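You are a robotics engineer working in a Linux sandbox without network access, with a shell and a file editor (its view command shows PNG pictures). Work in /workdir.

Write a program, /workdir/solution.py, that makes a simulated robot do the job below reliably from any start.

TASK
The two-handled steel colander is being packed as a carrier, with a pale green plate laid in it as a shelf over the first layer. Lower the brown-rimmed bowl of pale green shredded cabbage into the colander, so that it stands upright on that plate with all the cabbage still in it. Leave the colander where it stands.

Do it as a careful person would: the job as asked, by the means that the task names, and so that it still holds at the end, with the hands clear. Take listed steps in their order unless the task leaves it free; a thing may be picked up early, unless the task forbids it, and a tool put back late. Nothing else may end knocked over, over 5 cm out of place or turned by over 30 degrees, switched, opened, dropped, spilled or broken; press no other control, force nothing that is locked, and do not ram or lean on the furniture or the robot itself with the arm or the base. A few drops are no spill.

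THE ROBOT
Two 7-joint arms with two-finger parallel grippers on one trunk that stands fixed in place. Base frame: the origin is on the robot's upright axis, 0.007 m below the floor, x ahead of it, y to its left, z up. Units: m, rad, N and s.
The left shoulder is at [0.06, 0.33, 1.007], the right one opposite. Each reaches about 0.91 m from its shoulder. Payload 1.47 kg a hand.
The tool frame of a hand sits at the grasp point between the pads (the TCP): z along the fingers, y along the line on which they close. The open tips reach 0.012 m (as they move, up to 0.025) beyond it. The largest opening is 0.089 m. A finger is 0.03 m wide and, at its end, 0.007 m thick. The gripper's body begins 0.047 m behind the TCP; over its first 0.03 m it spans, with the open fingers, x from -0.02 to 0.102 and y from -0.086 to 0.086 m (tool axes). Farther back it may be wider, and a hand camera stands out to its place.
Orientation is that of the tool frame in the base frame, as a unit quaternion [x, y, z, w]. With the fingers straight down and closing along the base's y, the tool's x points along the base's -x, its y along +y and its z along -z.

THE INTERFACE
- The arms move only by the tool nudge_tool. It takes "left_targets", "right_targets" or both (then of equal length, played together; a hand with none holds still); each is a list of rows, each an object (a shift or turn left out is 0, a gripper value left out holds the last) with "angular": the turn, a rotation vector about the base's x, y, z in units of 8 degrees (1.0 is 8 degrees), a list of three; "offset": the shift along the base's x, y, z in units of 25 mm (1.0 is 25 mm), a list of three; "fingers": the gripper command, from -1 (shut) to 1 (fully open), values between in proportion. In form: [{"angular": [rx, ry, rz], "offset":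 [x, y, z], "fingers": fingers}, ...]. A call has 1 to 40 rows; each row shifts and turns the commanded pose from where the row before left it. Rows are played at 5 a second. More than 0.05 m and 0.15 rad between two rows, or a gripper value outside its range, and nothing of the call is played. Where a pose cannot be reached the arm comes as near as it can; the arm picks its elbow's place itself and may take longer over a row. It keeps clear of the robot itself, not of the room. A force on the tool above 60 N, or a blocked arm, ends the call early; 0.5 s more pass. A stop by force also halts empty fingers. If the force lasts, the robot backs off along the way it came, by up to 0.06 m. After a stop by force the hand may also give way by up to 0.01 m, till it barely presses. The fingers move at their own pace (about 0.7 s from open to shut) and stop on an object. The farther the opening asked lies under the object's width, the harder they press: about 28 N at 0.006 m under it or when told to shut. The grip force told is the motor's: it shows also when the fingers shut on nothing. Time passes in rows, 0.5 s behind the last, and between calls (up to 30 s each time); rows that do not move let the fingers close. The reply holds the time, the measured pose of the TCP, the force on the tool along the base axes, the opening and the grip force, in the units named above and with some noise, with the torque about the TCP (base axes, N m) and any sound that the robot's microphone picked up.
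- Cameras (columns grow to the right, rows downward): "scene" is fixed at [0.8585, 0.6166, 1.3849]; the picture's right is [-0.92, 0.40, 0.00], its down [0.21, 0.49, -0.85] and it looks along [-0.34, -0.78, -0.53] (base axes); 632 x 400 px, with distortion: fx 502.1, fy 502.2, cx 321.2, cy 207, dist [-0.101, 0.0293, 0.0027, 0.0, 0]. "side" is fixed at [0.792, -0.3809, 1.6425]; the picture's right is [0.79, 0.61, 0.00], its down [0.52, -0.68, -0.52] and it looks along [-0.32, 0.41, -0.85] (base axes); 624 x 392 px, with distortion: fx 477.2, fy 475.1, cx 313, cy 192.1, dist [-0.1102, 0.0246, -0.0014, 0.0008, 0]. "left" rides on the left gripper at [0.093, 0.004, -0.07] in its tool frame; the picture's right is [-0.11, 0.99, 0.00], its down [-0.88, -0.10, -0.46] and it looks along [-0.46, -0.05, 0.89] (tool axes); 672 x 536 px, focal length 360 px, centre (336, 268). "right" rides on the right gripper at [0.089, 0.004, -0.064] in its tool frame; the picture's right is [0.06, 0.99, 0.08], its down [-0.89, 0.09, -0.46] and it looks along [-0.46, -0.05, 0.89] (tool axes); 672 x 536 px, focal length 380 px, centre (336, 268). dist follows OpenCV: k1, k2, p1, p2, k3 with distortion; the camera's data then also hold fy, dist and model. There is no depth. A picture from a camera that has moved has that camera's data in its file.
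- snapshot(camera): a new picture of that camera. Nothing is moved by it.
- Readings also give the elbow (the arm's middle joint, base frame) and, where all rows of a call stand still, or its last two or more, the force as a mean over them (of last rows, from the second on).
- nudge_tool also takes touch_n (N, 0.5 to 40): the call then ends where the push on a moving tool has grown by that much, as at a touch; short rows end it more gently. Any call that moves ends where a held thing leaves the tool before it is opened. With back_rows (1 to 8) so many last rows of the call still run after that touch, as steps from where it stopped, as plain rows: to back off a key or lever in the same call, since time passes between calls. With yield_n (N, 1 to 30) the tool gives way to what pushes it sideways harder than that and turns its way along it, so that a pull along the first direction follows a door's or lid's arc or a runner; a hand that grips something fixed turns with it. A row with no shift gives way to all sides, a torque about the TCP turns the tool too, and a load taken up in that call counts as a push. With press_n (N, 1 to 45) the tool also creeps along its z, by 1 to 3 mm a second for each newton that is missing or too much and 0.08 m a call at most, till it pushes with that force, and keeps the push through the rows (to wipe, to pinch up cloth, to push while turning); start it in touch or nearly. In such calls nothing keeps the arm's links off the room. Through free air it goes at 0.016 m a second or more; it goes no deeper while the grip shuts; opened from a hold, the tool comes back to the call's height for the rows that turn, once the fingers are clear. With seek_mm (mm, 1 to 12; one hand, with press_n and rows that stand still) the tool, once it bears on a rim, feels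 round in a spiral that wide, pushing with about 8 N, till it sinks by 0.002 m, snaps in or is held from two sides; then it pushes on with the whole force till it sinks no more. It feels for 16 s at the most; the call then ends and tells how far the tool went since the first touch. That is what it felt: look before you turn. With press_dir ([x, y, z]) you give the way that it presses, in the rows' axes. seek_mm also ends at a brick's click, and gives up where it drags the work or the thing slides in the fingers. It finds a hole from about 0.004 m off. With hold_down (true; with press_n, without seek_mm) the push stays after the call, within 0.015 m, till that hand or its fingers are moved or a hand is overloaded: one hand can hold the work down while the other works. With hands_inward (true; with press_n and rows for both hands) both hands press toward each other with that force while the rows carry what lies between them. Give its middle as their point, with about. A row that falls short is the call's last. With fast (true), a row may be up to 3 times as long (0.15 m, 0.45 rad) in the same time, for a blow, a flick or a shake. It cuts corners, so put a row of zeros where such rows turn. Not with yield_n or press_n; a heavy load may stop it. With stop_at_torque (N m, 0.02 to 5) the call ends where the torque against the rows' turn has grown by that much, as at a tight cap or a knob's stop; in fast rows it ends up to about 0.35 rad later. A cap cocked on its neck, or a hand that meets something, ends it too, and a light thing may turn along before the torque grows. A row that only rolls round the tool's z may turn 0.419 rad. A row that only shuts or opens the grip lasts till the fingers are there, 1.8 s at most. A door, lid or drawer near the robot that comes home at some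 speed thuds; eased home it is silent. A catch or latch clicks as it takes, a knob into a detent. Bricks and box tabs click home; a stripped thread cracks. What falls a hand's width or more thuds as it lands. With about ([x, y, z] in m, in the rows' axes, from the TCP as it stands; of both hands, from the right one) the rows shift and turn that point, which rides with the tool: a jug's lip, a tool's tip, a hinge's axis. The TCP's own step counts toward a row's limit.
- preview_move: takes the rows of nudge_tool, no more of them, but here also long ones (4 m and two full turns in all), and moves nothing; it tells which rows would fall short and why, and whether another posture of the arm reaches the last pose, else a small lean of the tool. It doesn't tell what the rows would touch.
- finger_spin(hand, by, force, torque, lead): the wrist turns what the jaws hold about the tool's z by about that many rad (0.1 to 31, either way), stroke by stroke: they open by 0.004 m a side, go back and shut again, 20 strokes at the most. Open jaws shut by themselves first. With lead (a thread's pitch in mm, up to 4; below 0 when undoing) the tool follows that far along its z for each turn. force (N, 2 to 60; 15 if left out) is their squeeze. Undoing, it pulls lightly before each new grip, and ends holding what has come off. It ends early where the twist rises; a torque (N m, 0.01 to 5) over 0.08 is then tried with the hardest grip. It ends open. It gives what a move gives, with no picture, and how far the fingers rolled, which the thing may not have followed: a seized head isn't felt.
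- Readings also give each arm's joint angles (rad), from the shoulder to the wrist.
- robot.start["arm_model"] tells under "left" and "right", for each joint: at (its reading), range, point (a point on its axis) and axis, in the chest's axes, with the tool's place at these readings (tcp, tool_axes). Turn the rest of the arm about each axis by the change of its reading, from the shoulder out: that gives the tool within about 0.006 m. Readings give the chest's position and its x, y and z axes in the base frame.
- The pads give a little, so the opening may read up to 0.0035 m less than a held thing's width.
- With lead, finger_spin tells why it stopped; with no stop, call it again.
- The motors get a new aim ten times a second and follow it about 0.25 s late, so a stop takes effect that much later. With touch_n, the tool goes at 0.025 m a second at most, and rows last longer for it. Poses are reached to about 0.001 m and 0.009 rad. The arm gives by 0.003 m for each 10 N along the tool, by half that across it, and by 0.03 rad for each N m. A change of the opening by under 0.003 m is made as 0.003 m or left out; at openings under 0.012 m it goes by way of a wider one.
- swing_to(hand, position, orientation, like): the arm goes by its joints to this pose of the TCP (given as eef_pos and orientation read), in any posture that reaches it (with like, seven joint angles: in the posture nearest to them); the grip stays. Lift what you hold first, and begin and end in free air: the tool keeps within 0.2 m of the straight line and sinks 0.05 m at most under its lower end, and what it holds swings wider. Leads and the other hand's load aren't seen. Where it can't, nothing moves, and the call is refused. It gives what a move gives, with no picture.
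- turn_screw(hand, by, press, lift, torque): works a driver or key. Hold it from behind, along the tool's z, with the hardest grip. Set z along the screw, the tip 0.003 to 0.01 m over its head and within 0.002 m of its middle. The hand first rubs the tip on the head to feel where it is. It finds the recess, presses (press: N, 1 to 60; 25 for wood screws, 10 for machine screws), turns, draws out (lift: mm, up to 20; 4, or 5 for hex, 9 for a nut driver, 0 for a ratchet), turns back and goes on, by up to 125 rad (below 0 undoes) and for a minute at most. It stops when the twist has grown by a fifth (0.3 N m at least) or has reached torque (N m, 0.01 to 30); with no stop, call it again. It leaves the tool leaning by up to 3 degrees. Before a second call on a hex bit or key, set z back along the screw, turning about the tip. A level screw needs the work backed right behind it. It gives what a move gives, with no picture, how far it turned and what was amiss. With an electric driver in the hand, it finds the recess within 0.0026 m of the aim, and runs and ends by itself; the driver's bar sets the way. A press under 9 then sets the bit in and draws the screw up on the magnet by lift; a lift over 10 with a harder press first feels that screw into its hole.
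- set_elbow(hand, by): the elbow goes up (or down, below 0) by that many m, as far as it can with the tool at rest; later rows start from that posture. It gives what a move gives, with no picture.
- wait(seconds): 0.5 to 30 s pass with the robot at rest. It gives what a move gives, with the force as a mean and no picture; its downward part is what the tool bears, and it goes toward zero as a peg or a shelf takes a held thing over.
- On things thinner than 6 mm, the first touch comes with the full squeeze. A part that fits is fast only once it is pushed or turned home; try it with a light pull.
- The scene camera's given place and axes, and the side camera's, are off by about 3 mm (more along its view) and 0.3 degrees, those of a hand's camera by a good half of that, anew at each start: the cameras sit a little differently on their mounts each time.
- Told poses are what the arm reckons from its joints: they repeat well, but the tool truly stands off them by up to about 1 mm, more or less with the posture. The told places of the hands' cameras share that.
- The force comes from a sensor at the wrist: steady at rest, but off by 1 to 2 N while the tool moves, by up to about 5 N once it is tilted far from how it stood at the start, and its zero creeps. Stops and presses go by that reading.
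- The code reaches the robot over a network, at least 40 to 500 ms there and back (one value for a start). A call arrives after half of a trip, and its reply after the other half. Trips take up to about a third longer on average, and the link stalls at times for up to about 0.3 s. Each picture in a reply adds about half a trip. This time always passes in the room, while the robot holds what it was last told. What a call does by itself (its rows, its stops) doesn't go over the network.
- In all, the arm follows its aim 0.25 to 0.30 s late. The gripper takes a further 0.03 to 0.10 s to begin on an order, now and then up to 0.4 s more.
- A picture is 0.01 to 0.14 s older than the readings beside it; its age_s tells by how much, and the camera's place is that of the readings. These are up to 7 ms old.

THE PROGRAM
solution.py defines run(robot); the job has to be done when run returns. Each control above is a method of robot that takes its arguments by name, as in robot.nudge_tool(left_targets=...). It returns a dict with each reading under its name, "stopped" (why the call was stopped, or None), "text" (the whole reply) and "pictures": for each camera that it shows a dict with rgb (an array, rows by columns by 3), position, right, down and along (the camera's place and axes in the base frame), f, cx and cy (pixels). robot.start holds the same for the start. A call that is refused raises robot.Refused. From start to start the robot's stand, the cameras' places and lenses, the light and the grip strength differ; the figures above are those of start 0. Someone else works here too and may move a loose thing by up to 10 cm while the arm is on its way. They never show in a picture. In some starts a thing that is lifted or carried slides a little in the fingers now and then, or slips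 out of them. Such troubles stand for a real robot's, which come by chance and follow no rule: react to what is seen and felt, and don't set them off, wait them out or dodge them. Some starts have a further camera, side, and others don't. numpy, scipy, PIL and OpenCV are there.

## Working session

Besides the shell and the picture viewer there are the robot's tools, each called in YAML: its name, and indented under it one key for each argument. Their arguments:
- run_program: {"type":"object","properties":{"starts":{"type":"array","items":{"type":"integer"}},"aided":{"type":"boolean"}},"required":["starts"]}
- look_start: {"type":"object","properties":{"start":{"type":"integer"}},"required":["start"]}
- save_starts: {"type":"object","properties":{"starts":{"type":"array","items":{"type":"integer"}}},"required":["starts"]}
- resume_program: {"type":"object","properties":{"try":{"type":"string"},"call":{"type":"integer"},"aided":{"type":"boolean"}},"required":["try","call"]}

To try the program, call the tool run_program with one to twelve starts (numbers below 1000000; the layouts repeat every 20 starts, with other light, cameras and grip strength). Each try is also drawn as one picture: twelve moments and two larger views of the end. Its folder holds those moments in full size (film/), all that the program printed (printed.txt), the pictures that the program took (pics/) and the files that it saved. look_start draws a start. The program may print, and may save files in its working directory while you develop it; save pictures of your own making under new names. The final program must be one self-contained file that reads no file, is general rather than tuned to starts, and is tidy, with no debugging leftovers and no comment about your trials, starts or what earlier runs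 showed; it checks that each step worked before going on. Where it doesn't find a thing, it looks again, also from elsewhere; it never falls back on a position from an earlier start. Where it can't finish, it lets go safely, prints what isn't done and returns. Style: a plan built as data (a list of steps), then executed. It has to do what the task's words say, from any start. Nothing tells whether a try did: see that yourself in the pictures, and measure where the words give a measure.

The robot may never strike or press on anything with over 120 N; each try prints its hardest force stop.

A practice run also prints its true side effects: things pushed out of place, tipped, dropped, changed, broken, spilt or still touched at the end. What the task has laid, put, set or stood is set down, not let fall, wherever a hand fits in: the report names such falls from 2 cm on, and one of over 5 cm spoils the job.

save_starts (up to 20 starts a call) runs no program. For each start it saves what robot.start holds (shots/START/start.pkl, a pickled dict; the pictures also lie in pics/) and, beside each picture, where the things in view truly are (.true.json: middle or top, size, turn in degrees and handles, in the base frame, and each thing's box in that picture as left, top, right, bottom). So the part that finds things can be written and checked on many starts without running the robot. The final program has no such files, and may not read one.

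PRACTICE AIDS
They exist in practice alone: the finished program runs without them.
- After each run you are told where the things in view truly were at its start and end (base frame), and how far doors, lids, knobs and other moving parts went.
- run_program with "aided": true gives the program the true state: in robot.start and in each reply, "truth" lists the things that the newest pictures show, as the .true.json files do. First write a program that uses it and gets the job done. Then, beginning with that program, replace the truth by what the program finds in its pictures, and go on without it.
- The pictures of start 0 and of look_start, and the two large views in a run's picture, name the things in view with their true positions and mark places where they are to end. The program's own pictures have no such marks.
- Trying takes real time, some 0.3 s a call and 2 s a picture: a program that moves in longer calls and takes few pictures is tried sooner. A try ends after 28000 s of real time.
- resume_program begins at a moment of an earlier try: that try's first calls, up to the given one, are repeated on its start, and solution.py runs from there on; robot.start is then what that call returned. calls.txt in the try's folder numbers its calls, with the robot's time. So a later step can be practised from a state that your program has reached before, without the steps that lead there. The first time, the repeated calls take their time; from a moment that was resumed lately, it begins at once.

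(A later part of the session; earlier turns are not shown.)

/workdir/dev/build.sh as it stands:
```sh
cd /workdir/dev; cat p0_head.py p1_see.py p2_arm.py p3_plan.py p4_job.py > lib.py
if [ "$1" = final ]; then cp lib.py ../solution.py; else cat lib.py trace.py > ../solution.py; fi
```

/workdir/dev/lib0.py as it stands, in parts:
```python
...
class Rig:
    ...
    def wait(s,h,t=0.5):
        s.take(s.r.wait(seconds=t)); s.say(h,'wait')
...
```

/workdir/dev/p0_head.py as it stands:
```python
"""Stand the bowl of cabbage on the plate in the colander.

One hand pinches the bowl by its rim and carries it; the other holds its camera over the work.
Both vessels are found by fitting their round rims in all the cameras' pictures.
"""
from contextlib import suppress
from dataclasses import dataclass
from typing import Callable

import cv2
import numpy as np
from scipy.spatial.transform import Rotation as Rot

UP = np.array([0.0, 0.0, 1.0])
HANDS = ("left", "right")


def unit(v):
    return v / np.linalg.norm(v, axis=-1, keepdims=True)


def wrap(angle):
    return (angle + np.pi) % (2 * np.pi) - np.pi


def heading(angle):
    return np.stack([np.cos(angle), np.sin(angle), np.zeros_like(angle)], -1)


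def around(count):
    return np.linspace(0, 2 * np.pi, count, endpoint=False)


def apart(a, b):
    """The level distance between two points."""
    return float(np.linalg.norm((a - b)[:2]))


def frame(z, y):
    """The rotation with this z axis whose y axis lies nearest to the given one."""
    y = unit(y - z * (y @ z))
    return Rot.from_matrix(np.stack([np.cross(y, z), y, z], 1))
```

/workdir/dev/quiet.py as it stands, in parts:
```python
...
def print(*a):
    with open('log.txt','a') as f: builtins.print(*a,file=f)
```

run_program:
  starts: [1000,1021,1042,1063,1084,1105,1126,1147,1168,1189,1211,1232]

```text
start 1000: the program ran to its end; ended at 65 s after 48 calls; force stops 0; side effects: none; picture: runs/017_start1000/film.png
truly, at the start (base frame, m): cabbage bowl middle [0.407, -0.07, 0.801], turned 106.0 degrees; side plate middle [0.719, 0.051, 0.829], turned -46.0 degrees; shredded cabbage middle [0.443, -0.103, 0.8], turned 107.0 degrees; shredded cabbage middle [0.393, -0.117, 0.8], turned 106.0 degrees; shredded cabbage middle [0.451, -0.071, 0.8], turned 107.0 degrees; shredded cabbage middle [0.369, -0.095, 0.8], turned 106.0 degrees; shredded cabbage middle [0.407, -0.071, 0.799], turned 106.0 degrees; serving spoon middle [0.454, 0.14, 0.784], turned 19.0 degrees; shredded cabbage middle [0.434, -0.029, 0.8], turned 106.0 degrees; shredded cabbage middle [0.361, -0.05, 0.8], turned 106.0 degrees; shredded cabbage middle [0.394, -0.029, 0.8], turned 106.0 degrees; steel plate middle [0.481, 0.137, 0.782], turned 62.0 degrees; steel plate middle [0.481, 0.137, 0.778], turned 61.0 degrees; serving spoon middle [0.47, 0.093, 0.784], turned 18.0 degrees; rice paper bowl middle [0.621, 0.422, 0.8], turned 91.0 degrees;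 torn rice paper middle [0.621, 0.422, 0.787], its own corners [[0.679, 0.381, 0.805], [0.602, 0.491, 0.805], [0.562, 0.463, 0.804], [0.64, 0.354, 0.805]], 97% lying open
truly, at the end (base frame, m): cabbage bowl middle [0.725, 0.05, 0.859], turned 107.0 degrees; side plate middle [0.72, 0.051, 0.828], turned -46.0 degrees; shredded cabbage middle [0.69, 0.026, 0.857], turned 107.0 degrees; shredded cabbage middle [0.682, 0.071, 0.857], turned 106.0 degrees; shredded cabbage middle [0.714, 0.003, 0.858], turned 109.0 degrees; shredded cabbage middle [0.726, 0.051, 0.857], turned 105.0 degrees; shredded cabbage middle [0.714, 0.092, 0.858], turned 105.0 degrees; shredded cabbage middle [0.762, 0.019, 0.858], turned 108.0 degrees; shredded cabbage middle [0.752, 0.091, 0.858], turned 105.0 degrees; shredded cabbage middle [0.769, 0.05, 0.858], turned 108.0 degrees; colander middle [0.719, 0.051, 0.829], turned 79.0 degrees; serving spoon middle [0.47, 0.093, 0.784], turned 18.0 degrees; steel plate middle [0.481, 0.137, 0.782], turned 62.0 degrees; serving spoon middle [0.454, 0.14, 0.784], turned 19.0 degrees; steel plate middle [0.481, 0.137, 0.778], turned 61.0 degrees
The bowl of cabbage stands on the plate in the colander.

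start 1021: the program ran to its end; ended at 70 s after 48 calls; force stops 0; side effects: none; picture: runs/017_start1021/film.png
truly, at the start (base frame, m): cabbage bowl middle [0.409, -0.074, 0.784], turned 96.0 degrees; side plate middle [0.717, 0.061, 0.812], turned 49.0 degrees; shredded cabbage middle [0.388, -0.117, 0.784], turned 96.0 degrees; shredded cabbage middle [0.439, -0.112, 0.783], turned 96.0 degrees; serving spoon middle [0.453, 0.156, 0.768], turned -5.0 degrees; shredded cabbage middle [0.368, -0.091, 0.784], turned 96.0 degrees; shredded cabbage middle [0.453, -0.082, 0.784], turned 96.0 degrees; serving spoon middle [0.449, 0.105, 0.768], turned -6.0 degrees; steel plate middle [0.478, 0.142, 0.766], turned 38.0 degrees; shredded cabbage middle [0.409, -0.074, 0.783], turned 96.0 degrees; steel plate middle [0.478, 0.142, 0.762], turned 38.0 degrees; shredded cabbage middle [0.368, -0.045, 0.784], turned 96.0 degrees; shredded cabbage middle [0.443, -0.038, 0.784], turned 96.0 degrees; shredded cabbage middle [0.405, -0.03, 0.784], turned 96.0 degrees; colander middle [0.715, 0.065, 0.813], turned 99.0 degrees; rice paper bowl middle [0.607, 0.426, 0.783], turned 93.0 degrees
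truly, at the end (base frame, m): cabbage bowl middle [0.725, 0.062, 0.842], turned 96.0 degrees; side plate middle [0.717, 0.061, 0.812], turned 49.0 degrees; shredded cabbage middle [0.686, 0.045, 0.84], turned 97.0 degrees; shredded cabbage middle [0.685, 0.092, 0.841], turned 94.0 degrees; shredded cabbage middle [0.706, 0.018, 0.841], turned 98.0 degrees; shredded cabbage middle [0.727, 0.062, 0.841], turned 94.0 degrees; shredded cabbage middle [0.721, 0.104, 0.841], turned 94.0 degrees; shredded cabbage middle [0.755, 0.025, 0.841], turned 97.0 degrees; shredded cabbage middle [0.759, 0.097, 0.841], turned 95.0 degrees; shredded cabbage middle [0.768, 0.054, 0.841], turned 97.0 degrees; colander middle [0.715, 0.065, 0.813], turned 99.0 degrees; serving spoon middle [0.449, 0.105, 0.768], turned -6.0 degrees; steel plate middle [0.478, 0.142, 0.766], turned 38.0 degrees; serving spoon middle [0.453, 0.156, 0.768], turned -5.0 degrees; steel plate middle [0.478, 0.142, 0.762], turned 38.0 degrees
The bowl of cabbage stands on the plate in the colander.

start 1042: the program ran to its end; ended at 61 s after 46 calls; force stops 0; side effects: none; picture: runs/017_start1042/film.png
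truly, at the start (base frame, m): cabbage bowl middle [0.433, -0.056, 0.8], turned 76.0 degrees; side plate middle [0.724, 0.07, 0.828], turned 137.0 degrees; shredded cabbage middle [0.398, -0.09, 0.799], turned 76.0 degrees; shredded cabbage middle [0.388, -0.058, 0.799], turned 76.0 degrees; shredded cabbage middle [0.448, -0.102, 0.799], turned 76.0 degrees; shredded cabbage middle [0.433, -0.057, 0.799], turned 76.0 degrees; shredded cabbage middle [0.404, -0.015, 0.799], turned 76.0 degrees; shredded cabbage middle [0.471, -0.079, 0.799], turned 76.0 degrees; shredded cabbage middle [0.444, -0.014, 0.799], turned 76.0 degrees; shredded cabbage middle [0.477, -0.034, 0.799], turned 76.0 degrees; serving spoon middle [0.47, 0.136, 0.783], turned 89.0 degrees; steel plate middle [0.482, 0.16, 0.781], turned 131.0 degrees; steel plate middle [0.482, 0.16, 0.777], turned 131.0 degrees; serving spoon middle [0.519, 0.134, 0.783], turned 88.0 degrees
truly, at the end (base frame, m): cabbage bowl middle [0.732, 0.072, 0.858], turned 78.0 degrees; side plate middle [0.723, 0.07, 0.828], turned 137.0 degrees; shredded cabbage middle [0.69, 0.07, 0.856], turned 77.0 degrees; shredded cabbage middle [0.701, 0.038, 0.856], turned 79.0 degrees; shredded cabbage middle [0.705, 0.113, 0.857], turned 75.0 degrees; shredded cabbage middle [0.735, 0.072, 0.857], turned 76.0 degrees; shredded cabbage middle [0.751, 0.028, 0.857], turned 80.0 degrees; shredded cabbage middle [0.743, 0.114, 0.857], turned 76.0 degrees; shredded cabbage middle [0.772, 0.051, 0.857], turned 79.0 degrees; shredded cabbage middle [0.776, 0.095, 0.857], turned 77.0 degrees; colander middle [0.727, 0.072, 0.829], turned 98.0 degrees; serving spoon middle [0.519, 0.134, 0.783], turned 88.0 degrees; steel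 plate middle [0.482, 0.16, 0.781], turned 131.0 degrees; serving spoon middle [0.47, 0.136, 0.783], turned 89.0 degrees; steel plate middle [0.482, 0.16, 0.777], turned 131.0 degrees
The bowl of cabbage stands on the plate in the colander.

start 1063: the program ran to its end; ended at 67 s after 47 calls; force stops 0; side effects: none; picture: runs/017_start1063/film.png
truly, at the start (base frame, m): cabbage bowl middle [0.334, -0.028, 0.785], turned 87.0 degrees; side plate middle [0.629, 0.073, 0.813], turned 25.0 degrees; shredded cabbage middle [0.358, -0.07, 0.784], turned 88.0 degrees; shredded cabbage middle [0.376, -0.043, 0.784], turned 88.0 degrees; shredded cabbage middle [0.306, -0.068, 0.784], turned 87.0 degrees; shredded cabbage middle [0.334, -0.029, 0.784], turned 87.0 degrees; shredded cabbage middle [0.373, 0.002, 0.784], turned 87.0 degrees; shredded cabbage middle [0.291, -0.039, 0.784], turned 87.0 degrees; shredded cabbage middle [0.336, 0.015, 0.784], turned 87.0 degrees; shredded cabbage middle [0.298, 0.006, 0.784], turned 87.0 degrees; serving spoon middle [0.389, 0.159, 0.77], turned 92.0 degrees; steel plate middle [0.4, 0.187, 0.768], turned 134.0 degrees; serving spoon middle [0.444, 0.161, 0.77], turned 91.0 degrees; steel plate middle [0.4, 0.187, 0.763], turned 134.0 degrees; colander middle [0.624, 0.077, 0.814], turned 78.0 degrees
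truly, at the end (base frame, m): cabbage bowl middle [0.627, 0.08, 0.843], turned 87.0 degrees; side plate middle [0.629, 0.073, 0.813], turned 25.0 degrees; shredded cabbage middle [0.595, 0.114, 0.84], turned 85.0 degrees; shredded cabbage middle [0.585, 0.069, 0.841], turned 86.0 degrees; shredded cabbage middle [0.633, 0.123, 0.842], turned 85.0 degrees; shredded cabbage middle [0.63, 0.078, 0.842], turned 87.0 degrees; shredded cabbage middle [0.601, 0.04, 0.842], turned 89.0 degrees; shredded cabbage middle [0.667, 0.108, 0.842], turned 85.0 degrees; shredded cabbage middle [0.651, 0.038, 0.842], turned 88.0 degrees; shredded cabbage middle [0.669, 0.064, 0.842], turned 87.0 degrees; colander middle [0.624, 0.077, 0.814], turned 78.0 degrees; serving spoon middle [0.444, 0.161, 0.77], turned 91.0 degrees; steel plate middle [0.4, 0.187, 0.768], turned 134.0 degrees; serving spoon middle [0.389, 0.159, 0.77], turned 92.0 degrees; steel plate middle [0.4, 0.187, 0.763], turned 134.0 degrees; rice paper bowl middle [0.538, 0.458, 0.783], turned 91.0 degrees
The bowl of cabbage stands on the plate in the colander.

start 1084: the program ran to its end; ended at 78 s after 48 calls; force stops 0; side effects: none; picture: runs/017_start1084/film.png
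truly, at the start (base frame, m): cabbage bowl middle [0.382, -0.074, 0.803], turned 111.0 degrees; side plate middle [0.67, 0.072, 0.831], turned -159.0 degrees; shredded cabbage middle [0.42, -0.103, 0.802], turned 111.0 degrees; shredded cabbage middle [0.372, -0.122, 0.803], turned 111.0 degrees; shredded cabbage middle [0.426, -0.071, 0.803], turned 111.0 degrees; shredded cabbage middle [0.382, -0.074, 0.802], turned 111.0 degrees; shredded cabbage middle [0.346, -0.101, 0.803], turned 111.0 degrees; shredded cabbage middle [0.405, -0.03, 0.803], turned 111.0 degrees; shredded cabbage middle [0.335, -0.057, 0.803], turned 110.0 degrees; shredded cabbage middle [0.366, -0.033, 0.803], turned 111.0 degrees; serving spoon middle [0.403, 0.149, 0.786], turned -1.0 degrees; steel plate middle [0.427, 0.137, 0.784], turned 42.0 degrees; serving spoon middle [0.402, 0.1, 0.786], turned -1.0 degrees; steel plate middle [0.427, 0.137, 0.78], turned 42.0 degrees; colander middle [0.666, 0.069, 0.832], turned 92.0 degrees; rice paper bowl middle [0.547, 0.42, 0.802], turned 95.0 degrees
truly, at the end (base frame, m): cabbage bowl middle [0.672, 0.069, 0.861], turned 113.0 degrees; side plate middle [0.67, 0.072, 0.831], turned -159.0 degrees; shredded cabbage middle [0.64, 0.041, 0.859], turned 112.0 degrees; shredded cabbage middle [0.628, 0.086, 0.859], turned 111.0 degrees; shredded cabbage middle [0.667, 0.021, 0.86], turned 114.0 degrees; shredded cabbage middle [0.658, 0.11, 0.861], turned 111.0 degrees; shredded cabbage middle [0.675, 0.069, 0.86], turned 111.0 degrees; shredded cabbage middle [0.712, 0.042, 0.86], turned 114.0 degrees; shredded cabbage middle [0.695, 0.112, 0.86], turned 111.0 degrees; shredded cabbage middle [0.717, 0.073, 0.861], turned 113.0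 degrees; colander middle [0.666, 0.069, 0.832], turned 92.0 degrees; serving spoon middle [0.402, 0.1, 0.786], turned -1.0 degrees; steel plate middle [0.427, 0.137, 0.784], turned 42.0 degrees; serving spoon middle [0.403, 0.149, 0.786], turned -1.0 degrees; steel plate middle [0.427, 0.137, 0.78], turned 42.0 degrees; rice paper bowl middle [0.547, 0.42, 0.802], turned 95.0 degrees
The bowl of cabbage stands on the plate in the colander.

start 1105: the program ran to its end; ended at 64 s after 47 calls; force stops 0; side effects: none; picture: runs/017_start1105/film.png
truly, at the start (base frame, m): cabbage bowl middle [0.306, -0.052, 0.785], turned 74.0 degrees; side plate middle [0.63, 0.06, 0.813], turned 136.0 degrees; serving spoon middle [0.418, 0.131, 0.769], turned 74.0 degrees; serving spoon middle [0.369, 0.144, 0.768], turned 75.0 degrees; steel plate middle [0.387, 0.165, 0.767], turned 117.0 degrees; steel plate middle [0.387, 0.165, 0.762], turned 117.0 degrees; shredded cabbage middle [0.318, -0.01, 0.784], turned 74.0 degrees; colander middle [0.63, 0.055, 0.813], turned 80.0 degrees; shredded cabbage middle [0.351, -0.032, 0.784], turned 74.0 degrees; shredded cabbage middle [0.279, -0.011, 0.784], turned 74.0 degrees; shredded cabbage middle [0.343, -0.077, 0.784], turned 74.0 degrees; shredded cabbage middle [0.306, -0.053, 0.783], turned 74.0 degrees; shredded cabbage middle [0.261, -0.053, 0.784], turned 74.0 degrees; shredded cabbage middle [0.319, -0.099, 0.784], turned 74.0 degrees; shredded cabbage middle [0.27, -0.085, 0.784], turned 74.0 degrees; rice paper bowl middle [0.555, 0.426, 0.783], turned 86.0 degrees
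truly, at the end (base frame, m): cabbage bowl middle [0.622, 0.061, 0.843], turned 104.0 degrees; side plate middle [0.627, 0.061, 0.812], turned 136.0 degrees; shredded cabbage middle [0.579, 0.082, 0.84], turned 104.0 degrees; shredded cabbage middle [0.611, 0.102, 0.842], turned 104.0 degrees; shredded cabbage middle [0.584, 0.037, 0.842], turned 104.0 degrees; shredded cabbage middle [0.623, 0.06, 0.841], turned 104.0 degrees; shredded cabbage middle [0.65, 0.1, 0.841], turned 103.0 degrees; shredded cabbage middle [0.607, 0.015, 0.842], turned 104.0 degrees; shredded cabbage middle [0.666, 0.058, 0.842], turned 104.0 degrees; shredded cabbage middle [0.656, 0.027, 0.841], turned 103.0 degrees; colander middle [0.627, 0.057, 0.813], turned 81.0 degrees; serving spoon middle [0.418, 0.131, 0.769], turned 74.0 degrees; steel plate middle [0.387, 0.165, 0.767], turned 117.0 degrees; serving spoon middle [0.369, 0.144, 0.768], turned 75.0 degrees; steel plate middle [0.387, 0.165, 0.762], turned 117.0 degrees; rice paper bowl middle [0.555, 0.426, 0.783], turned 86.0 degrees
The bowl of cabbage stands on the plate in the colander.

start 1126: the program ran to its end; ended at 107 s after 80 calls; force stops 0; side effects: none; picture: runs/017_start1126/film.png
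truly, at the start (base frame, m): cabbage bowl middle [0.312, 0.001, 0.79], turned 101.0 degrees; side plate middle [0.619, 0.129, 0.818], turned -150.0 degrees; shredded cabbage middle [0.345, -0.034, 0.789], turned 101.0 degrees; shredded cabbage middle [0.356, -0.004, 0.789], turned 101.0 degrees; shredded cabbage middle [0.294, -0.045, 0.789], turned 101.0 degrees; shredded cabbage middle [0.342, 0.04, 0.789], turned 101.0 degrees; shredded cabbage middle [0.312, 0.001, 0.789], turned 101.0 degrees; shredded cabbage middle [0.272, -0.02, 0.789], turned 101.0 degrees; shredded cabbage middle [0.303, 0.044, 0.789], turned 101.0 degrees; shredded cabbage middle [0.268, 0.026, 0.789], turned 101.0 degrees; serving spoon middle [0.356, 0.197, 0.773], turned 59.0 degrees; steel plate middle [0.379, 0.212, 0.771], turned 101.0 degrees; serving spoon middle [0.398, 0.172, 0.773], turned 58.0 degrees; colander middle [0.619, 0.129, 0.818], turned 85.0 degrees; steel plate middle [0.379, 0.212, 0.767], turned 101.0 degrees; rice paper bowl middle [0.505, 0.489, 0.788], turned 93.0 degrees
truly, at the end (base frame, m): cabbage bowl middle [0.625, 0.128, 0.847], turned 75.0 degrees; side plate middle [0.619, 0.129, 0.817], turned -150.0 degrees; shredded cabbage middle [0.593, 0.096, 0.845], turned 77.0 degrees; shredded cabbage middle [0.583, 0.128, 0.846], turned 74.0 degrees; shredded cabbage middle [0.642, 0.083, 0.847], turned 78.0 degrees; shredded cabbage middle [0.6, 0.171, 0.847], turned 73.0 degrees; shredded cabbage middle [0.628, 0.129, 0.847], turned 73.0 degrees; shredded cabbage middle [0.664, 0.106, 0.847], turned 77.0 degrees; shredded cabbage middle [0.638, 0.17, 0.847], turned 74.0 degrees; shredded cabbage middle [0.67, 0.15, 0.847], turned 75.0 degrees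; colander middle [0.619, 0.129, 0.818], turned 85.0 degrees; serving spoon middle [0.398, 0.172, 0.773], turned 58.0 degrees; steel plate middle [0.379, 0.212, 0.771], turned 101.0 degrees; steel plate middle [0.379, 0.212, 0.767], turned 101.0 degrees; serving spoon middle [0.356, 0.197, 0.773], turned 59.0 degrees
Couldn't lift the bowl: the hand doesn't bear the bowl's weight.
The bowl of cabbage stands on the plate in the colander.

start 1147: the program ran to its end; ended at 69 s after 47 calls; force stops 0; side effects: none; picture: runs/017_start1147/film.png
truly, at the start (base frame, m): cabbage bowl middle [0.4, -0.025, 0.797], turned 84.0 degrees; side plate middle [0.721, 0.064, 0.825], turned 173.0 degrees; serving spoon middle [0.455, 0.177, 0.781], turned 15.0 degrees; steel plate middle [0.483, 0.172, 0.779], turned 57.0 degrees; steel plate middle [0.483, 0.172, 0.775], turned 57.0 degrees; serving spoon middle [0.468, 0.127, 0.781], turned 14.0 degrees; shredded cabbage middle [0.405, 0.019, 0.797], turned 84.0 degrees; shredded cabbage middle [0.366, 0.012, 0.797], turned 83.0 degrees; shredded cabbage middle [0.441, 0.003, 0.797], turned 84.0 degrees; shredded cabbage middle [0.4, -0.025, 0.796], turned 84.0 degrees; shredded cabbage middle [0.37, -0.063, 0.797], turned 84.0 degrees; shredded cabbage middle [0.356, -0.033, 0.797], turned 84.0 degrees; shredded cabbage middle [0.421, -0.068, 0.797], turned 84.0 degrees; shredded cabbage middle [0.441, -0.042, 0.797], turned 84.0 degrees; colander middle [0.72, 0.059, 0.826], turned 89.0 degrees; rice paper bowl middle [0.667, 0.432, 0.796], turned 84.0 degrees
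truly, at the end (base frame, m): cabbage bowl middle [0.73, 0.057, 0.855], turned 84.0 degrees; side plate middle [0.723, 0.063, 0.825], turned 173.0 degrees; shredded cabbage middle [0.689, 0.049, 0.853], turned 83.0 degrees; shredded cabbage middle [0.702, 0.018, 0.854], turned 86.0 degrees; shredded cabbage middle [0.697, 0.094, 0.854], turned 83.0 degrees; shredded cabbage middle [0.732, 0.056, 0.854], turned 82.0 degrees; shredded cabbage middle [0.752, 0.014, 0.854], turned 85.0 degrees; shredded cabbage middle [0.735, 0.1, 0.854], turned 83.0 degrees; shredded cabbage middle [0.771, 0.039, 0.854], turned 85.0 degrees; shredded cabbage middle [0.77, 0.085, 0.854], turned 84.0 degrees; colander middle [0.72, 0.059, 0.826], turned 89.0 degrees; serving spoon middle [0.468, 0.127, 0.781], turned 14.0 degrees; steel plate middle [0.483, 0.172, 0.779], turned 57.0 degrees; steel plate middle [0.483, 0.172, 0.775], turned 57.0 degrees; serving spoon middle [0.455, 0.177, 0.781], turned 15.0 degrees
The bowl of cabbage stands on the plate in the colander.

start 1168: the program ran to its end; ended at 62 s after 46 calls; force stops 0; side effects: none; picture: runs/017_start1168/film.png
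truly, at the start (base frame, m): cabbage bowl middle [0.503, 0.071, 0.798], turned 63.0 degrees; side plate middle [0.818, -0.063, 0.826], turned -136.0 degrees; shredded cabbage middle [0.484, 0.117, 0.798], turned 63.0 degrees; shredded cabbage middle [0.459, 0.079, 0.798], turned 63.0 degrees; shredded cabbage middle [0.523, 0.11, 0.798], turned 63.0 degrees; shredded cabbage middle [0.503, 0.071, 0.798], turned 63.0 degrees; shredded cabbage middle [0.461, 0.046, 0.798], turned 63.0 degrees; shredded cabbage middle [0.55, 0.083, 0.797], turned 63.0 degrees; shredded cabbage middle [0.507, 0.023, 0.798], turned 64.0 degrees; shredded cabbage middle [0.535, 0.04, 0.798], turned 64.0 degrees; serving spoon middle [0.656, 0.149, 0.782], turned -25.0 degrees; serving spoon middle [0.676, 0.195, 0.782], turned -24.0 degrees; steel plate middle [0.694, 0.174, 0.78], turned 18.0 degrees
truly, at the end (base frame, m): cabbage bowl middle [0.824, -0.071, 0.856], turned 65.0 degrees; side plate middle [0.819, -0.064, 0.826], turned -136.0 degrees; shredded cabbage middle [0.782, -0.064, 0.855], turned 63.0 degrees; shredded cabbage middle [0.808, -0.026, 0.855], turned 61.0 degrees; shredded cabbage middle [0.785, -0.098, 0.855], turned 66.0 degrees; shredded cabbage middle [0.826, -0.072, 0.856], turned 61.0 degrees; shredded cabbage middle [0.845, -0.033, 0.856], turned 61.0 degrees; shredded cabbage middle [0.831, -0.119, 0.855], turned 66.0 degrees; shredded cabbage middle [0.873, -0.06, 0.856], turned 62.0 degrees; shredded cabbage middle [0.857, -0.102, 0.856], turned 65.0 degrees; colander middle [0.819, -0.069, 0.827], turned 59.0 degrees; serving spoon middle [0.656, 0.149, 0.782], turned -25.0 degrees; steel plate middle [0.694, 0.174, 0.78], turned 18.0 degrees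; steel plate middle [0.694, 0.174, 0.776], turned 18.0 degrees; serving spoon middle [0.676, 0.195, 0.782], turned -24.0 degrees
The bowl of cabbage stands on the plate in the colander.

start 1189: the program ran to its end; ended at 62 s after 47 calls; force stops 0; side effects: none; picture: runs/017_start1189/film.png
truly, at the start (base frame, m): cabbage bowl middle [0.479, -0.08, 0.788], turned 79.0 degrees; side plate middle [0.788, 0.056, 0.816], turned 112.0 degrees; shredded cabbage middle [0.446, -0.116, 0.787], turned 79.0 degrees; shredded cabbage middle [0.497, -0.126, 0.787], turned 79.0 degrees; shredded cabbage middle [0.435, -0.085, 0.787], turned 79.0 degrees; shredded cabbage middle [0.519, -0.102, 0.787], turned 79.0 degrees; shredded cabbage middle [0.479, -0.081, 0.787], turned 79.0 degrees; shredded cabbage middle [0.449, -0.041, 0.787], turned 78.0 degrees; shredded cabbage middle [0.523, -0.056, 0.787], turned 79.0 degrees; shredded cabbage middle [0.488, -0.038, 0.787], turned 79.0 degrees; serving spoon middle [0.517, 0.1, 0.771], turned 70.0 degrees; steel plate middle [0.536, 0.119, 0.769], turned 112.0 degrees; steel plate middle [0.536, 0.119, 0.764], turned 112.0 degrees; serving spoon middle [0.562, 0.083, 0.771], turned 69.0 degrees
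truly, at the end (base frame, m): cabbage bowl middle [0.789, 0.053, 0.846], turned 81.0 degrees; side plate middle [0.788, 0.056, 0.815], turned 112.0 degrees; shredded cabbage middle [0.748, 0.048, 0.844], turned 79.0 degrees; shredded cabbage middle [0.758, 0.016, 0.845], turned 81.0 degrees; shredded cabbage middle [0.759, 0.093, 0.845], turned 78.0 degrees; shredded cabbage middle [0.791, 0.052, 0.844], turned 77.0 degrees; shredded cabbage middle [0.808, 0.008, 0.845], turned 81.0 degrees; shredded cabbage middle [0.797, 0.095, 0.844], turned 79.0 degrees; shredded cabbage middle [0.829, 0.032, 0.845], turned 80.0 degrees; shredded cabbage middle [0.832, 0.077, 0.845], turned 79.0 degrees; colander middle [0.783, 0.052, 0.816], turned 104.0 degrees; serving spoon middle [0.562, 0.083, 0.771], turned 69.0 degrees; steel plate middle [0.536, 0.119, 0.769], turned 112.0 degrees; serving spoon middle [0.517, 0.1, 0.771], turned 70.0 degrees; steel plate middle [0.536, 0.119, 0.764], turned 112.0 degrees
The bowl of cabbage stands on the plate in the colander.

start 1211: the program ran to its end; ended at 115 s after 79 calls; force stops 0; side effects: none; picture: runs/017_start1211/film.png
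truly, at the start (base frame, m): cabbage bowl middle [0.543, -0.079, 0.798], turned 87.0 degrees; side plate middle [0.826, 0.086, 0.826], turned -96.0 degrees; serving spoon middle [0.558, 0.124, 0.782], turned 67.0 degrees; steel plate middle [0.579, 0.143, 0.78], turned 109.0 degrees; steel plate middle [0.579, 0.143, 0.776], turned 109.0 degrees; serving spoon middle [0.606, 0.103, 0.783], turned 66.0 degrees; shredded cabbage middle [0.5, -0.09, 0.797], turned 87.0 degrees; shredded cabbage middle [0.507, -0.045, 0.797], turned 87.0 degrees; shredded cabbage middle [0.515, -0.119, 0.797], turned 87.0 degrees; shredded cabbage middle [0.545, -0.036, 0.797], turned 87.0 degrees; shredded cabbage middle [0.543, -0.08, 0.797], turned 87.0 degrees; shredded cabbage middle [0.567, -0.122, 0.797], turned 87.0 degrees; shredded cabbage middle [0.582, -0.049, 0.797], turned 87.0 degrees; shredded cabbage middle [0.585, -0.095, 0.797], turned 87.0 degrees; rice bowl middle [0.492, 0.509, 0.79], turned 134.0 degrees
truly, at the end (base frame, m): cabbage bowl middle [0.827, 0.081, 0.856], turned 90.0 degrees; side plate middle [0.826, 0.086, 0.826], turned -96.0 degrees; shredded cabbage middle [0.786, 0.071, 0.854], turned 87.0 degrees; shredded cabbage middle [0.804, 0.041, 0.854], turned 92.0 degrees; shredded cabbage middle [0.794, 0.116, 0.854], turned 86.0 degrees; shredded cabbage middle [0.83, 0.082, 0.855], turned 89.0 degrees; shredded cabbage middle [0.855, 0.04, 0.856], turned 91.0 degrees; shredded cabbage middle [0.831, 0.125, 0.856], turned 87.0 degrees; shredded cabbage middle [0.87, 0.068, 0.855], turned 90.0 degrees; shredded cabbage middle [0.866, 0.112, 0.855], turned 88.0 degrees; colander middle [0.823, 0.081, 0.827], turned 112.0 degrees; serving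 spoon middle [0.606, 0.103, 0.783], turned 66.0 degrees; steel plate middle [0.579, 0.143, 0.78], turned 109.0 degrees; serving spoon middle [0.558, 0.124, 0.782], turned 67.0 degrees; steel plate middle [0.579, 0.143, 0.776], turned 109.0 degrees; rice paper bowl middle [0.694, 0.433, 0.797], turned 97.0 degrees
Couldn't lift the bowl: the bowl slipped out of the fingers.
The bowl of cabbage stands on the plate in the colander.

start 1232: the program ran to its end; ended at 88 s after 49 calls; force stops 0; side effects: none; picture: runs/017_start1232/film.png
truly, at the start (base frame, m): cabbage bowl middle [0.723, 0.146, 0.8], turned -8.0 degrees; side plate middle [0.81, -0.155, 0.828], turned -71.0 degrees; shredded cabbage middle [0.679, 0.126, 0.8], turned -8.0 degrees; shredded cabbage middle [0.685, 0.177, 0.8], turned -8.0 degrees; shredded cabbage middle [0.704, 0.105, 0.8], turned -8.0 degrees; shredded cabbage middle [0.716, 0.19, 0.8], turned -8.0 degrees; shredded cabbage middle [0.722, 0.146, 0.799], turned -8.0 degrees; shredded cabbage middle [0.75, 0.104, 0.8], turned -8.0 degrees; shredded cabbage middle [0.76, 0.178, 0.8], turned -8.0 degrees; shredded cabbage middle [0.766, 0.14, 0.8], turned -8.0 degrees
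truly, at the end (base frame, m): cabbage bowl middle [0.812, -0.154, 0.858], turned 7.0 degrees; side plate middle [0.81, -0.155, 0.828], turned -71.0 degrees; shredded cabbage middle [0.775, -0.182, 0.856], turned 6.0 degrees; shredded cabbage middle [0.803, -0.197, 0.857], turned 7.0 degrees; shredded cabbage middle [0.768, -0.131, 0.858], turned 5.0 degrees; shredded cabbage middle [0.812, -0.153, 0.857], turned 6.0 degrees; shredded cabbage middle [0.847, -0.187, 0.857], turned 6.0 degrees; shredded cabbage middle [0.795, -0.113, 0.857], turned 4.0 degrees; shredded cabbage middle [0.854, -0.149, 0.857], turned 5.0 degrees; shredded cabbage middle [0.84, -0.114, 0.857], turned 5.0 degrees; colander middle [0.806, -0.158, 0.829], turned -14.0 degrees; serving spoon middle [0.902, 0.033, 0.783], turned -6.0 degrees; steel plate middle [0.93, 0.068, 0.781], turned 37.0 degrees; steel plate middle [0.93, 0.068, 0.777], turned 37.0 degrees; serving spoon middle [0.907, 0.081, 0.783], turned -5.0 degrees
The bowl of cabbage stands on the plate in the colander.
```

View /workdir/runs/017_start1211/film.png

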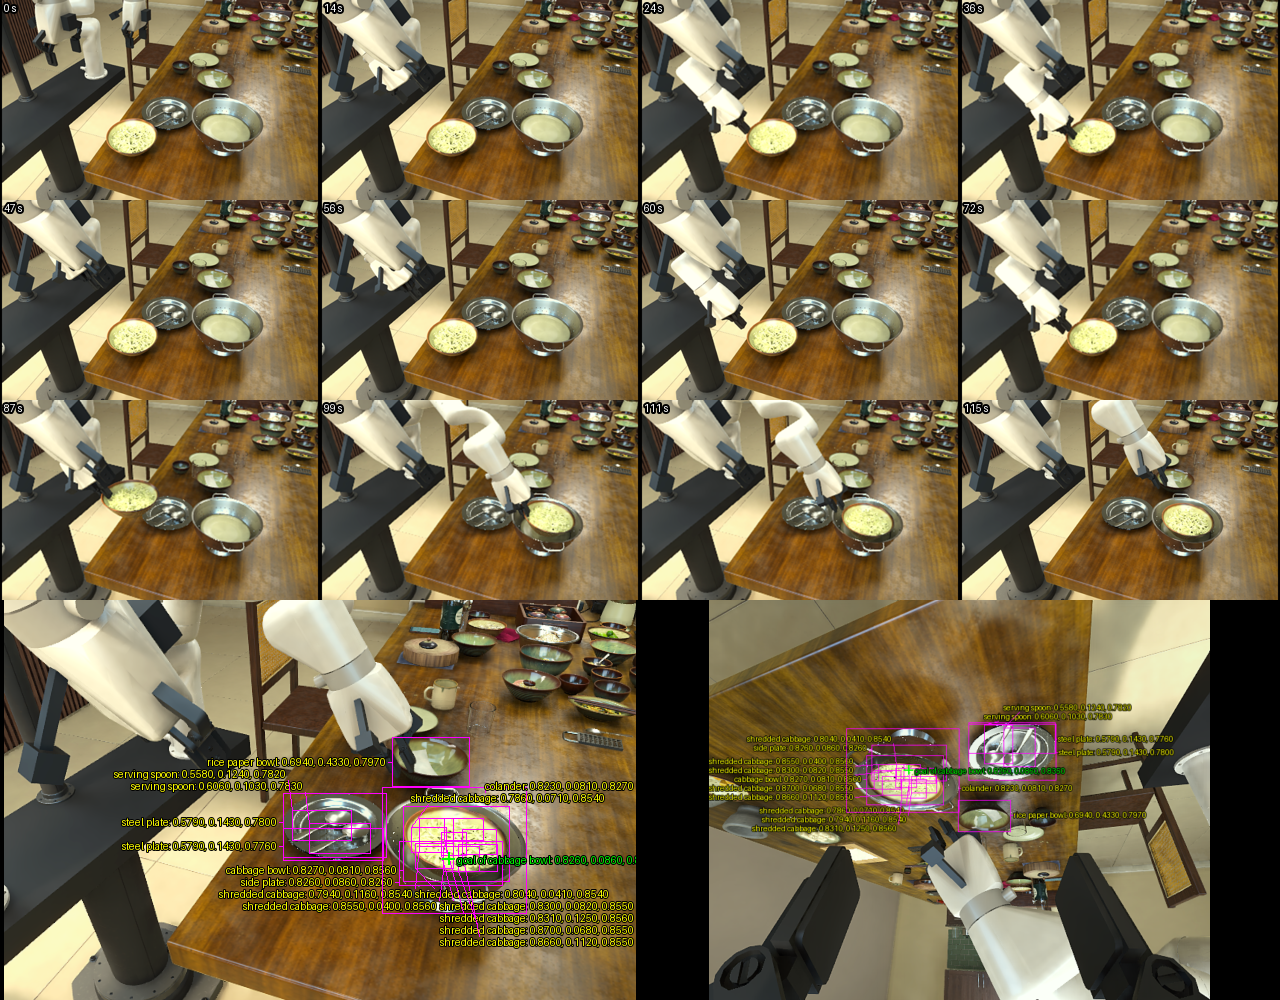

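```bash
cd /workdir && ls runs/017_start1126 runs/017_start1126/film; sed -n 20,34p runs/017_start1126/calls.txt | cut -c1-330; echo; sed -n 22,34p runs/017_start1211/calls.txt | cut -c1-330; ls runs/017_start1126/pics | grep png | tr '\n' ' '; ls runs/017_start1211/pics | grep png | tr '\n' ' '
```

```text
runs/017_start1126:
calls.txt
film
film.png
pics
printed.txt
solution.py

runs/017_start1126/film:
00_0s.png
01_15s.png
02_24s.png
03_35s.png
04_46s.png
05_54s.png
06_58s.png
07_69s.png
08_83s.png
09_93s.png
10_104s.png
11_107s.png
20 30.0 s wait
21 32.7 s nudge_tool
22 33.7 s nudge_tool
23 34.9 s wait
24 37.2 s nudge_tool
25 38.3 s wait
26 39.5 s wait
27 41.4 s nudge_tool
28 43.9 s nudge_tool
29 46.0 s nudge_tool
30 46.2 s snapshot
31 46.4 s snapshot
32 46.7 s snapshot
33 46.9 s snapshot
34 51.1 s nudge_tool

22 36.8 s wait
23 38.5 s nudge_tool
24 39.9 s wait
25 40.1 s snapshot
26 42.7 s nudge_tool
27 45.4 s nudge_tool
28 47.0 s nudge_tool
29 47.3 s snapshot
30 47.7 s snapshot
31 48.2 s snapshot
32 48.6 s snapshot
33 52.8 s nudge_tool
34 54.1 s swing_to
000_left.png 000_right.png 000_scene.png 000_side.png 006_scene.png 007_right.png 008_left.png 009_side.png 011_scene.png 012_right.png 013_left.png 014_side.png 035_scene.png 036_right.png 037_left.png 038_side.png 044_scene.png 045_right.png 046_left.png 047_side.png 049_scene.png 050_right.png 051_left.png 052_side.png 068_left.png 071_left.png 072_right.png 074_left.png 076_right.png 078_left.png 086_left.png 091_scene.png 092_right.png 093_left.png 094_side.png 000_left.png 000_right.png 000_scene.png 000_side.png 005_scene.png 006_right.png 007_left.png 008_side.png 010_scene.png 011_right.png 012_left.png 013_side.png 029_left.png 034_scene.png 035_right.png 036_left.png 037_side.png 043_scene.png 044_right.png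 045_left.png 046_side.png 048_scene.png 049_right.png 050_left.png 051_side.png 067_left.png 070_left.png 071_right.png 074_left.png 075_right.png 077_left.png 085_left.png 090_scene.png 091_right.png 092_left.png 093_side.png 
```

```bash
cd /workdir && cp solution.py dev/final_v1.py && sh dev/build.sh
```

```text
(no output)
```

run_program:
  starts: [1126]
  aided: true

```text
start 1126: the program ran to its end; ended at 68 s after 47 calls; force stops 0; side effects: none; picture: runs/018_start1126/film.png
truly, at the start (base frame, m): cabbage bowl middle [0.312, 0.001, 0.79], turned 101.0 degrees; side plate middle [0.619, 0.129, 0.818], turned -150.0 degrees; shredded cabbage middle [0.345, -0.034, 0.789], turned 101.0 degrees; shredded cabbage middle [0.356, -0.004, 0.789], turned 101.0 degrees; shredded cabbage middle [0.294, -0.045, 0.789], turned 101.0 degrees; shredded cabbage middle [0.342, 0.04, 0.789], turned 101.0 degrees; shredded cabbage middle [0.312, 0.001, 0.789], turned 101.0 degrees; shredded cabbage middle [0.272, -0.02, 0.789], turned 101.0 degrees; shredded cabbage middle [0.303, 0.044, 0.789], turned 101.0 degrees; shredded cabbage middle [0.268, 0.026, 0.789], turned 101.0 degrees; serving spoon middle [0.356, 0.197, 0.773], turned 59.0 degrees; steel plate middle [0.379, 0.212, 0.771], turned 101.0 degrees; serving spoon middle [0.398, 0.172, 0.773], turned 58.0 degrees; colander middle [0.619, 0.129, 0.818], turned 85.0 degrees; steel plate middle [0.379, 0.212, 0.767], turned 101.0 degrees; rice paper bowl middle [0.505, 0.489, 0.788], turned 93.0 degrees
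truly, at the end (base frame, m): cabbage bowl middle [0.624, 0.127, 0.847], turned 73.0 degrees; side plate middle [0.619, 0.129, 0.817], turned -150.0 degrees; shredded cabbage middle [0.59, 0.097, 0.845], turned 74.0 degrees; shredded cabbage middle [0.582, 0.129, 0.846], turned 72.0 degrees; shredded cabbage middle [0.639, 0.081, 0.847], turned 75.0 degrees; shredded cabbage middle [0.626, 0.128, 0.847], turned 72.0 degrees; shredded cabbage middle [0.6, 0.171, 0.847], turned 71.0 degrees; shredded cabbage middle [0.661, 0.103, 0.846], turned 75.0 degrees; shredded cabbage middle [0.638, 0.168, 0.847], turned 72.0 degrees; shredded cabbage middle [0.669, 0.147, 0.847], turned 72.0 degrees; colander middle [0.619, 0.129, 0.818], turned 85.0 degrees; serving spoon middle [0.398, 0.172, 0.773], turned 58.0 degrees; steel plate middle [0.379, 0.212, 0.771], turned 101.0 degrees; steel plate middle [0.379, 0.212, 0.767], turned 101.0 degrees; serving spoon middle [0.356, 0.197, 0.773], turned 59.0 degrees
The bowl of cabbage stands on the plate in the colander.
```

```bash
cd /workdir && cp dev/final_v1.py solution.py && grep -A22 "STEP pinch" runs/018_start1126/log.txt | cut -c1-170
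```

```text
STEP pinch the rim
  nudge l 28.5 [0.2566, -0.0913, 0.8418] F [0.4, 0.0, 0.0] M0.05 0.0 18.2 [0.312, 0.002, 0.79] 0
  nudge l 29.8 [0.2567, -0.0912, 0.8417] F [0.5, -0.1, -0.1] M0.06 0.0201 0.0 [0.312, 0.002, 0.79] 0
  wait l 30.9 [0.2567, -0.0912, 0.8417] F [0.4, 0.0, 0.0] M0.05 0.0201 0.1 [0.312, 0.002, 0.79] 0
  nudge l 33.6 [0.2676, -0.0718, 0.812] F [0.3, -0.1, 0.0] M0.03 0.0201 0.1 [0.312, 0.002, 0.79] 0
  nudge l 35.1 [0.2681, -0.0723, 0.8146] F [0.2, -1.1, 2.5] M0.11 0.0054 23.5 [0.311, -0.002, 0.79] 1
  wait l 36.3 [0.2681, -0.0723, 0.8146] F [0.3, -1.1, 2.6] M0.12 0.0054 23.5 [0.311, -0.002, 0.79] 1
STEP lift the bowl
  nudge l 37.9 [0.2691, -0.0701, 0.8265] F [0.8, -0.2, -5.0] M0.44 0.0054 22.8 [0.312, 0.001, 0.799] 1
  wait l 39.0 [0.2693, -0.0702, 0.8266] F [0.3, 0.0, -5.1] M0.41 0.0054 23.0 [0.312, 0.001, 0.8] 1
    tilted ([308.0, 3.9, 829.3], 'tilt 0.5 match 0.63')
    HELDERR [-5.0, 1.8, 3.9]
    hold [-3.4, 1.5, 3.7] 0.5 True
  nudge l 44.4 [0.269, -0.0698, 0.9904] F [0.5, -0.2, -5.2] M0.41 0.0054 24.0 [0.312, 0.002, 0.963] 1
    tilted ([308.1, 3.2, 993.7], 'tilt 0.6 match 0.68')
    HELDERR [-3.7, 2.2, 1.9]
    hold [-2.4, 1.7, 2.7] 0.6 True
    see cola ([618.4, 126.1, 879.9], 0.997, 'right 0.55/1.0') ERR [-0.6, -2.9, -0.6]
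STEP carry the bowl over the colander
  nudge l 49.4 [0.5543, 0.086, 0.9891] F [0.4, -0.4, -4.8] M0.42 0.0054 23.1 [0.625, 0.127, 0.956] 4
    tilted ([624.4, 129.8, 984.7], 'tilt 4.2 match 0.72')
    HELDERR [-2.5, 2.5, 2.8]
    hold [-2.9, 2.6, 3.9] 0.3 True
```

```bash
cd /workdir && cat > solution.py <<'EOF'
def run(robot):
    s = robot.start
    print({k: s[k] for k in ("left_eef_pos", "left_ft_force", "left_moment", "left_finger_gap", "left_gripper_force")})
    for c in ("left", "right"):
        r = robot.snapshot(camera=c)
    print([(t["centre"], t["tilt"], t["foot_top_z"]) for t in r["truth"] if t["name"] == "cabbage bowl"])
EOF
```

```text
(no output)
```

resume_program:
  try: "017_start1126"
  call: 25
  aided: true

```text
start 1126: the program ran to its end; ended at 39 s after 2 calls; force stops 0; side effects: cabbage bowl is still touched; picture: runs/019_start1126/film.png
truly, at the start (base frame, m): cabbage bowl middle [0.312, 0.001, 0.79], turned 101.0 degrees; side plate middle [0.619, 0.129, 0.818], turned -150.0 degrees; shredded cabbage middle [0.345, -0.034, 0.789], turned 101.0 degrees; shredded cabbage middle [0.356, -0.004, 0.789], turned 101.0 degrees; shredded cabbage middle [0.294, -0.045, 0.789], turned 101.0 degrees; shredded cabbage middle [0.342, 0.04, 0.789], turned 101.0 degrees; shredded cabbage middle [0.312, 0.001, 0.789], turned 101.0 degrees; shredded cabbage middle [0.272, -0.02, 0.789], turned 101.0 degrees; shredded cabbage middle [0.303, 0.044, 0.789], turned 101.0 degrees; shredded cabbage middle [0.268, 0.026, 0.789], turned 101.0 degrees; serving spoon middle [0.356, 0.197, 0.773], turned 59.0 degrees; steel plate middle [0.379, 0.212, 0.771], turned 101.0 degrees; serving spoon middle [0.398, 0.172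, 0.773], turned 58.0 degrees; colander middle [0.619, 0.129, 0.818], turned 85.0 degrees; steel plate middle [0.379, 0.212, 0.767], turned 101.0 degrees; rice paper bowl middle [0.505, 0.489, 0.788], turned 93.0 degrees
truly, at the end (base frame, m): cabbage bowl middle [0.313, 0.003, 0.796], turned 102.0 degrees; side plate middle [0.619, 0.129, 0.818], turned -150.0 degrees; shredded cabbage middle [0.298, -0.041, 0.794], turned 103.0 degrees; shredded cabbage middle [0.275, -0.017, 0.795], turned 101.0 degrees; shredded cabbage middle [0.349, -0.03, 0.796], turned 105.0 degrees; shredded cabbage middle [0.314, 0.004, 0.795], turned 101.0 degrees; shredded cabbage middle [0.271, 0.028, 0.795], turned 100.0 degrees; shredded cabbage middle [0.358, 0.0, 0.796], turned 104.0 degrees; shredded cabbage middle [0.305, 0.045, 0.795], turned 101.0 degrees; shredded cabbage middle [0.343, 0.042, 0.795], turned 102.0 degrees; serving spoon middle [0.398, 0.172, 0.773], turned 58.0 degrees; steel plate middle [0.379, 0.212, 0.771], turned 101.0 degrees; serving spoon middle [0.356, 0.197, 0.773], turned 59.0 degrees; steel plate middle [0.379, 0.212, 0.767], turned 101.0 degrees; colander middle [0.619, 0.129, 0.818], turned 85.0 degrees
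{'left_eef_pos': [0.269, -0.071, 0.8278], 'left_ft_force': [0.4, 0.0, 0.0], 'left_moment': [-0.35, 0.25, 0.02], 'left_finger_gap': 0.0054, 'left_gripper_force': 22.9}
[([0.313, 0.003, 0.796], 0, [0.762, 0.83])]
```

```bash
cd /workdir && cp dev/final_v1.py solution.py; ls runs | tail -2
```

```text
018_start1126
019_start1126
```

```bash
cd /workdir && cat > solution.py <<'EOF'
def run(robot):
    def show(tag, s):
        print(tag, s["clock"], *[s[k] for k in ("left_eef_pos", "left_ft_force", "left_moment", "left_finger_gap")],
              [(t["centre"], t["tilt"]) for t in s.get("truth", []) if t["name"] == "cabbage bowl"])
    show("start", robot.start)
    robot.snapshot(camera="right")
    for _ in range(4):
        show("wait", robot.wait(seconds=0.5))
    for dz in (0.2, 0.2, -0.2, -0.2, -0.12, -0.12):
        show("move %g" % dz, robot.nudge_tool(left_targets=[{"offset": [0, 0, dz / 2]}] * 2))
        show("wait", robot.wait(seconds=0.5))
EOF
```

```text
(no output)
```

resume_program:
  try: "017_start1126"
  call: 24
  aided: true

```text
start 1126: the program ran to its end; ended at 57 s after 17 calls; force stops 0; side effects: cabbage bowl is still touched; picture: runs/020_start1126/film.png
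truly, at the start (base frame, m): cabbage bowl middle [0.312, 0.001, 0.79], turned 101.0 degrees; side plate middle [0.619, 0.129, 0.818], turned -150.0 degrees; shredded cabbage middle [0.345, -0.034, 0.789], turned 101.0 degrees; shredded cabbage middle [0.356, -0.004, 0.789], turned 101.0 degrees; shredded cabbage middle [0.294, -0.045, 0.789], turned 101.0 degrees; shredded cabbage middle [0.342, 0.04, 0.789], turned 101.0 degrees; shredded cabbage middle [0.312, 0.001, 0.789], turned 101.0 degrees; shredded cabbage middle [0.272, -0.02, 0.789], turned 101.0 degrees; shredded cabbage middle [0.303, 0.044, 0.789], turned 101.0 degrees; shredded cabbage middle [0.268, 0.026, 0.789], turned 101.0 degrees; serving spoon middle [0.356, 0.197, 0.773], turned 59.0 degrees; steel plate middle [0.379, 0.212, 0.771], turned 101.0 degrees; serving spoon middle [0.398, 0.172, 0.773], turned 58.0 degrees; colander middle [0.619, 0.129, 0.818], turned 85.0 degrees; steel plate middle [0.379, 0.212, 0.767], turned 101.0 degrees; rice paper bowl middle [0.505, 0.489, 0.788], turned 93.0 degrees
truly, at the end (base frame, m): cabbage bowl middle [0.314, 0.004, 0.79], turned 102.0 degrees; side plate middle [0.619, 0.129, 0.818], turned -150.0 degrees; shredded cabbage middle [0.3, -0.04, 0.787], turned 105.0 degrees; shredded cabbage middle [0.276, -0.015, 0.788], turned 101.0 degrees; shredded cabbage middle [0.35, -0.028, 0.789], turned 105.0 degrees; shredded cabbage middle [0.315, 0.006, 0.789], turned 102.0 degrees; shredded cabbage middle [0.272, 0.03, 0.789], turned 100.0 degrees; shredded cabbage middle [0.358, 0.002, 0.79], turned 104.0 degrees; shredded cabbage middle [0.306, 0.047, 0.79], turned 101.0 degrees; shredded cabbage middle [0.344, 0.044, 0.79], turned 103.0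 degrees; serving spoon middle [0.398, 0.172, 0.773], turned 58.0 degrees; steel plate middle [0.379, 0.212, 0.771], turned 101.0 degrees; steel plate middle [0.379, 0.212, 0.767], turned 101.0 degrees; serving spoon middle [0.356, 0.197, 0.773], turned 59.0 degrees; colander middle [0.619, 0.129, 0.818], turned 85.0 degrees
start 37.2 [0.269, -0.071, 0.8279] [0.4, -0.1, -0.1] [-0.34, 0.25, 0.02] 0.0054 [([0.313, 0.003, 0.796], 0)]
wait 38.6 [0.269, -0.071, 0.8278] [0.4, -0.1, 0.0] [-0.34, 0.26, 0.03] 0.0054 [([0.313, 0.003, 0.796], 0)]
wait 39.8 [0.269, -0.071, 0.8278] [0.5, -0.1, -0.1] [-0.34, 0.26, 0.03] 0.0054 [([0.313, 0.003, 0.796], 0)]
wait 40.9 [0.269, -0.071, 0.8278] [0.5, 0.0, -0.1] [-0.35, 0.26, 0.03] 0.0054 [([0.313, 0.003, 0.796], 0)]
wait 42.1 [0.269, -0.071, 0.8278] [0.4, -0.1, -0.1] [-0.34, 0.25, 0.03] 0.0054 [([0.313, 0.003, 0.796], 0)]
move 0.2 43.2 [0.2685, -0.0707, 0.8324] [0.5, 0.0, -5.1] [-0.34, 0.25, 0.03] 0.0054 [([0.313, 0.003, 0.801], 0)]
wait 44.4 [0.2685, -0.0707, 0.8323] [0.5, -0.2, -5.2] [-0.32, 0.25, 0.04] 0.0054 [([0.313, 0.003, 0.801], 0)]
move 0.2 45.6 [0.2677, -0.0717, 0.8382] [0.6, -0.6, -5.2] [-0.37, 0.28, 0.04] 0.0085 [([0.31, 0.0, 0.794], 8)]
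wait 46.7 [0.2687, -0.0711, 0.8385] [0.3, 0.0, -5.1] [-0.36, 0.23, 0.02] 0.0054 [([0.313, 0.004, 0.805], 0)]
move -0.2 48.6 [0.269, -0.071, 0.8329] [0.4, -0.1, -5.0] [-0.35, 0.27, 0.04] 0.0054 [([0.314, 0.004, 0.8], 0)]
wait 49.8 [0.2691, -0.0709, 0.8325] [0.5, -0.1, -4.9] [-0.35, 0.27, 0.04] 0.0054 [([0.314, 0.004, 0.8], 0)]
move -0.2 50.9 [0.2694, -0.0709, 0.8275] [0.5, 0.0, -5.0] [-0.37, 0.27, 0.04] 0.0054 [([0.314, 0.004, 0.795], 0)]
wait 52.1 [0.2694, -0.071, 0.8277] [0.4, 0.0, -5.1] [-0.36, 0.26, 0.03] 0.0054 [([0.314, 0.004, 0.795], 0)]
move -0.12 53.2 [0.2687, -0.0713, 0.8248] [0.4, -0.1, -5.0] [-0.35, 0.25, 0.03] 0.0054 [([0.313, 0.004, 0.792], 0)]
wait 54.3 [0.2687, -0.0712, 0.8244] [0.4, -0.2, -5.1] [-0.34, 0.24, 0.03] 0.0054 [([0.313, 0.004, 0.792], 0)]
move -0.12 55.4 [0.2692, -0.0712, 0.8224] [0.5, 0.1, -2.4] [-0.18, 0.24, 0.06] 0.0054 [([0.314, 0.004, 0.79], 1)]
wait 56.6 [0.2691, -0.0713, 0.8224] [0.7, -0.2, -2.0] [-0.18, 0.22, 0.06] 0.0054 [([0.314, 0.004, 0.79], 1)]
```

```bash
cd /workdir && cp dev/final_v1.py solution.py
```

```text
(no output)
```

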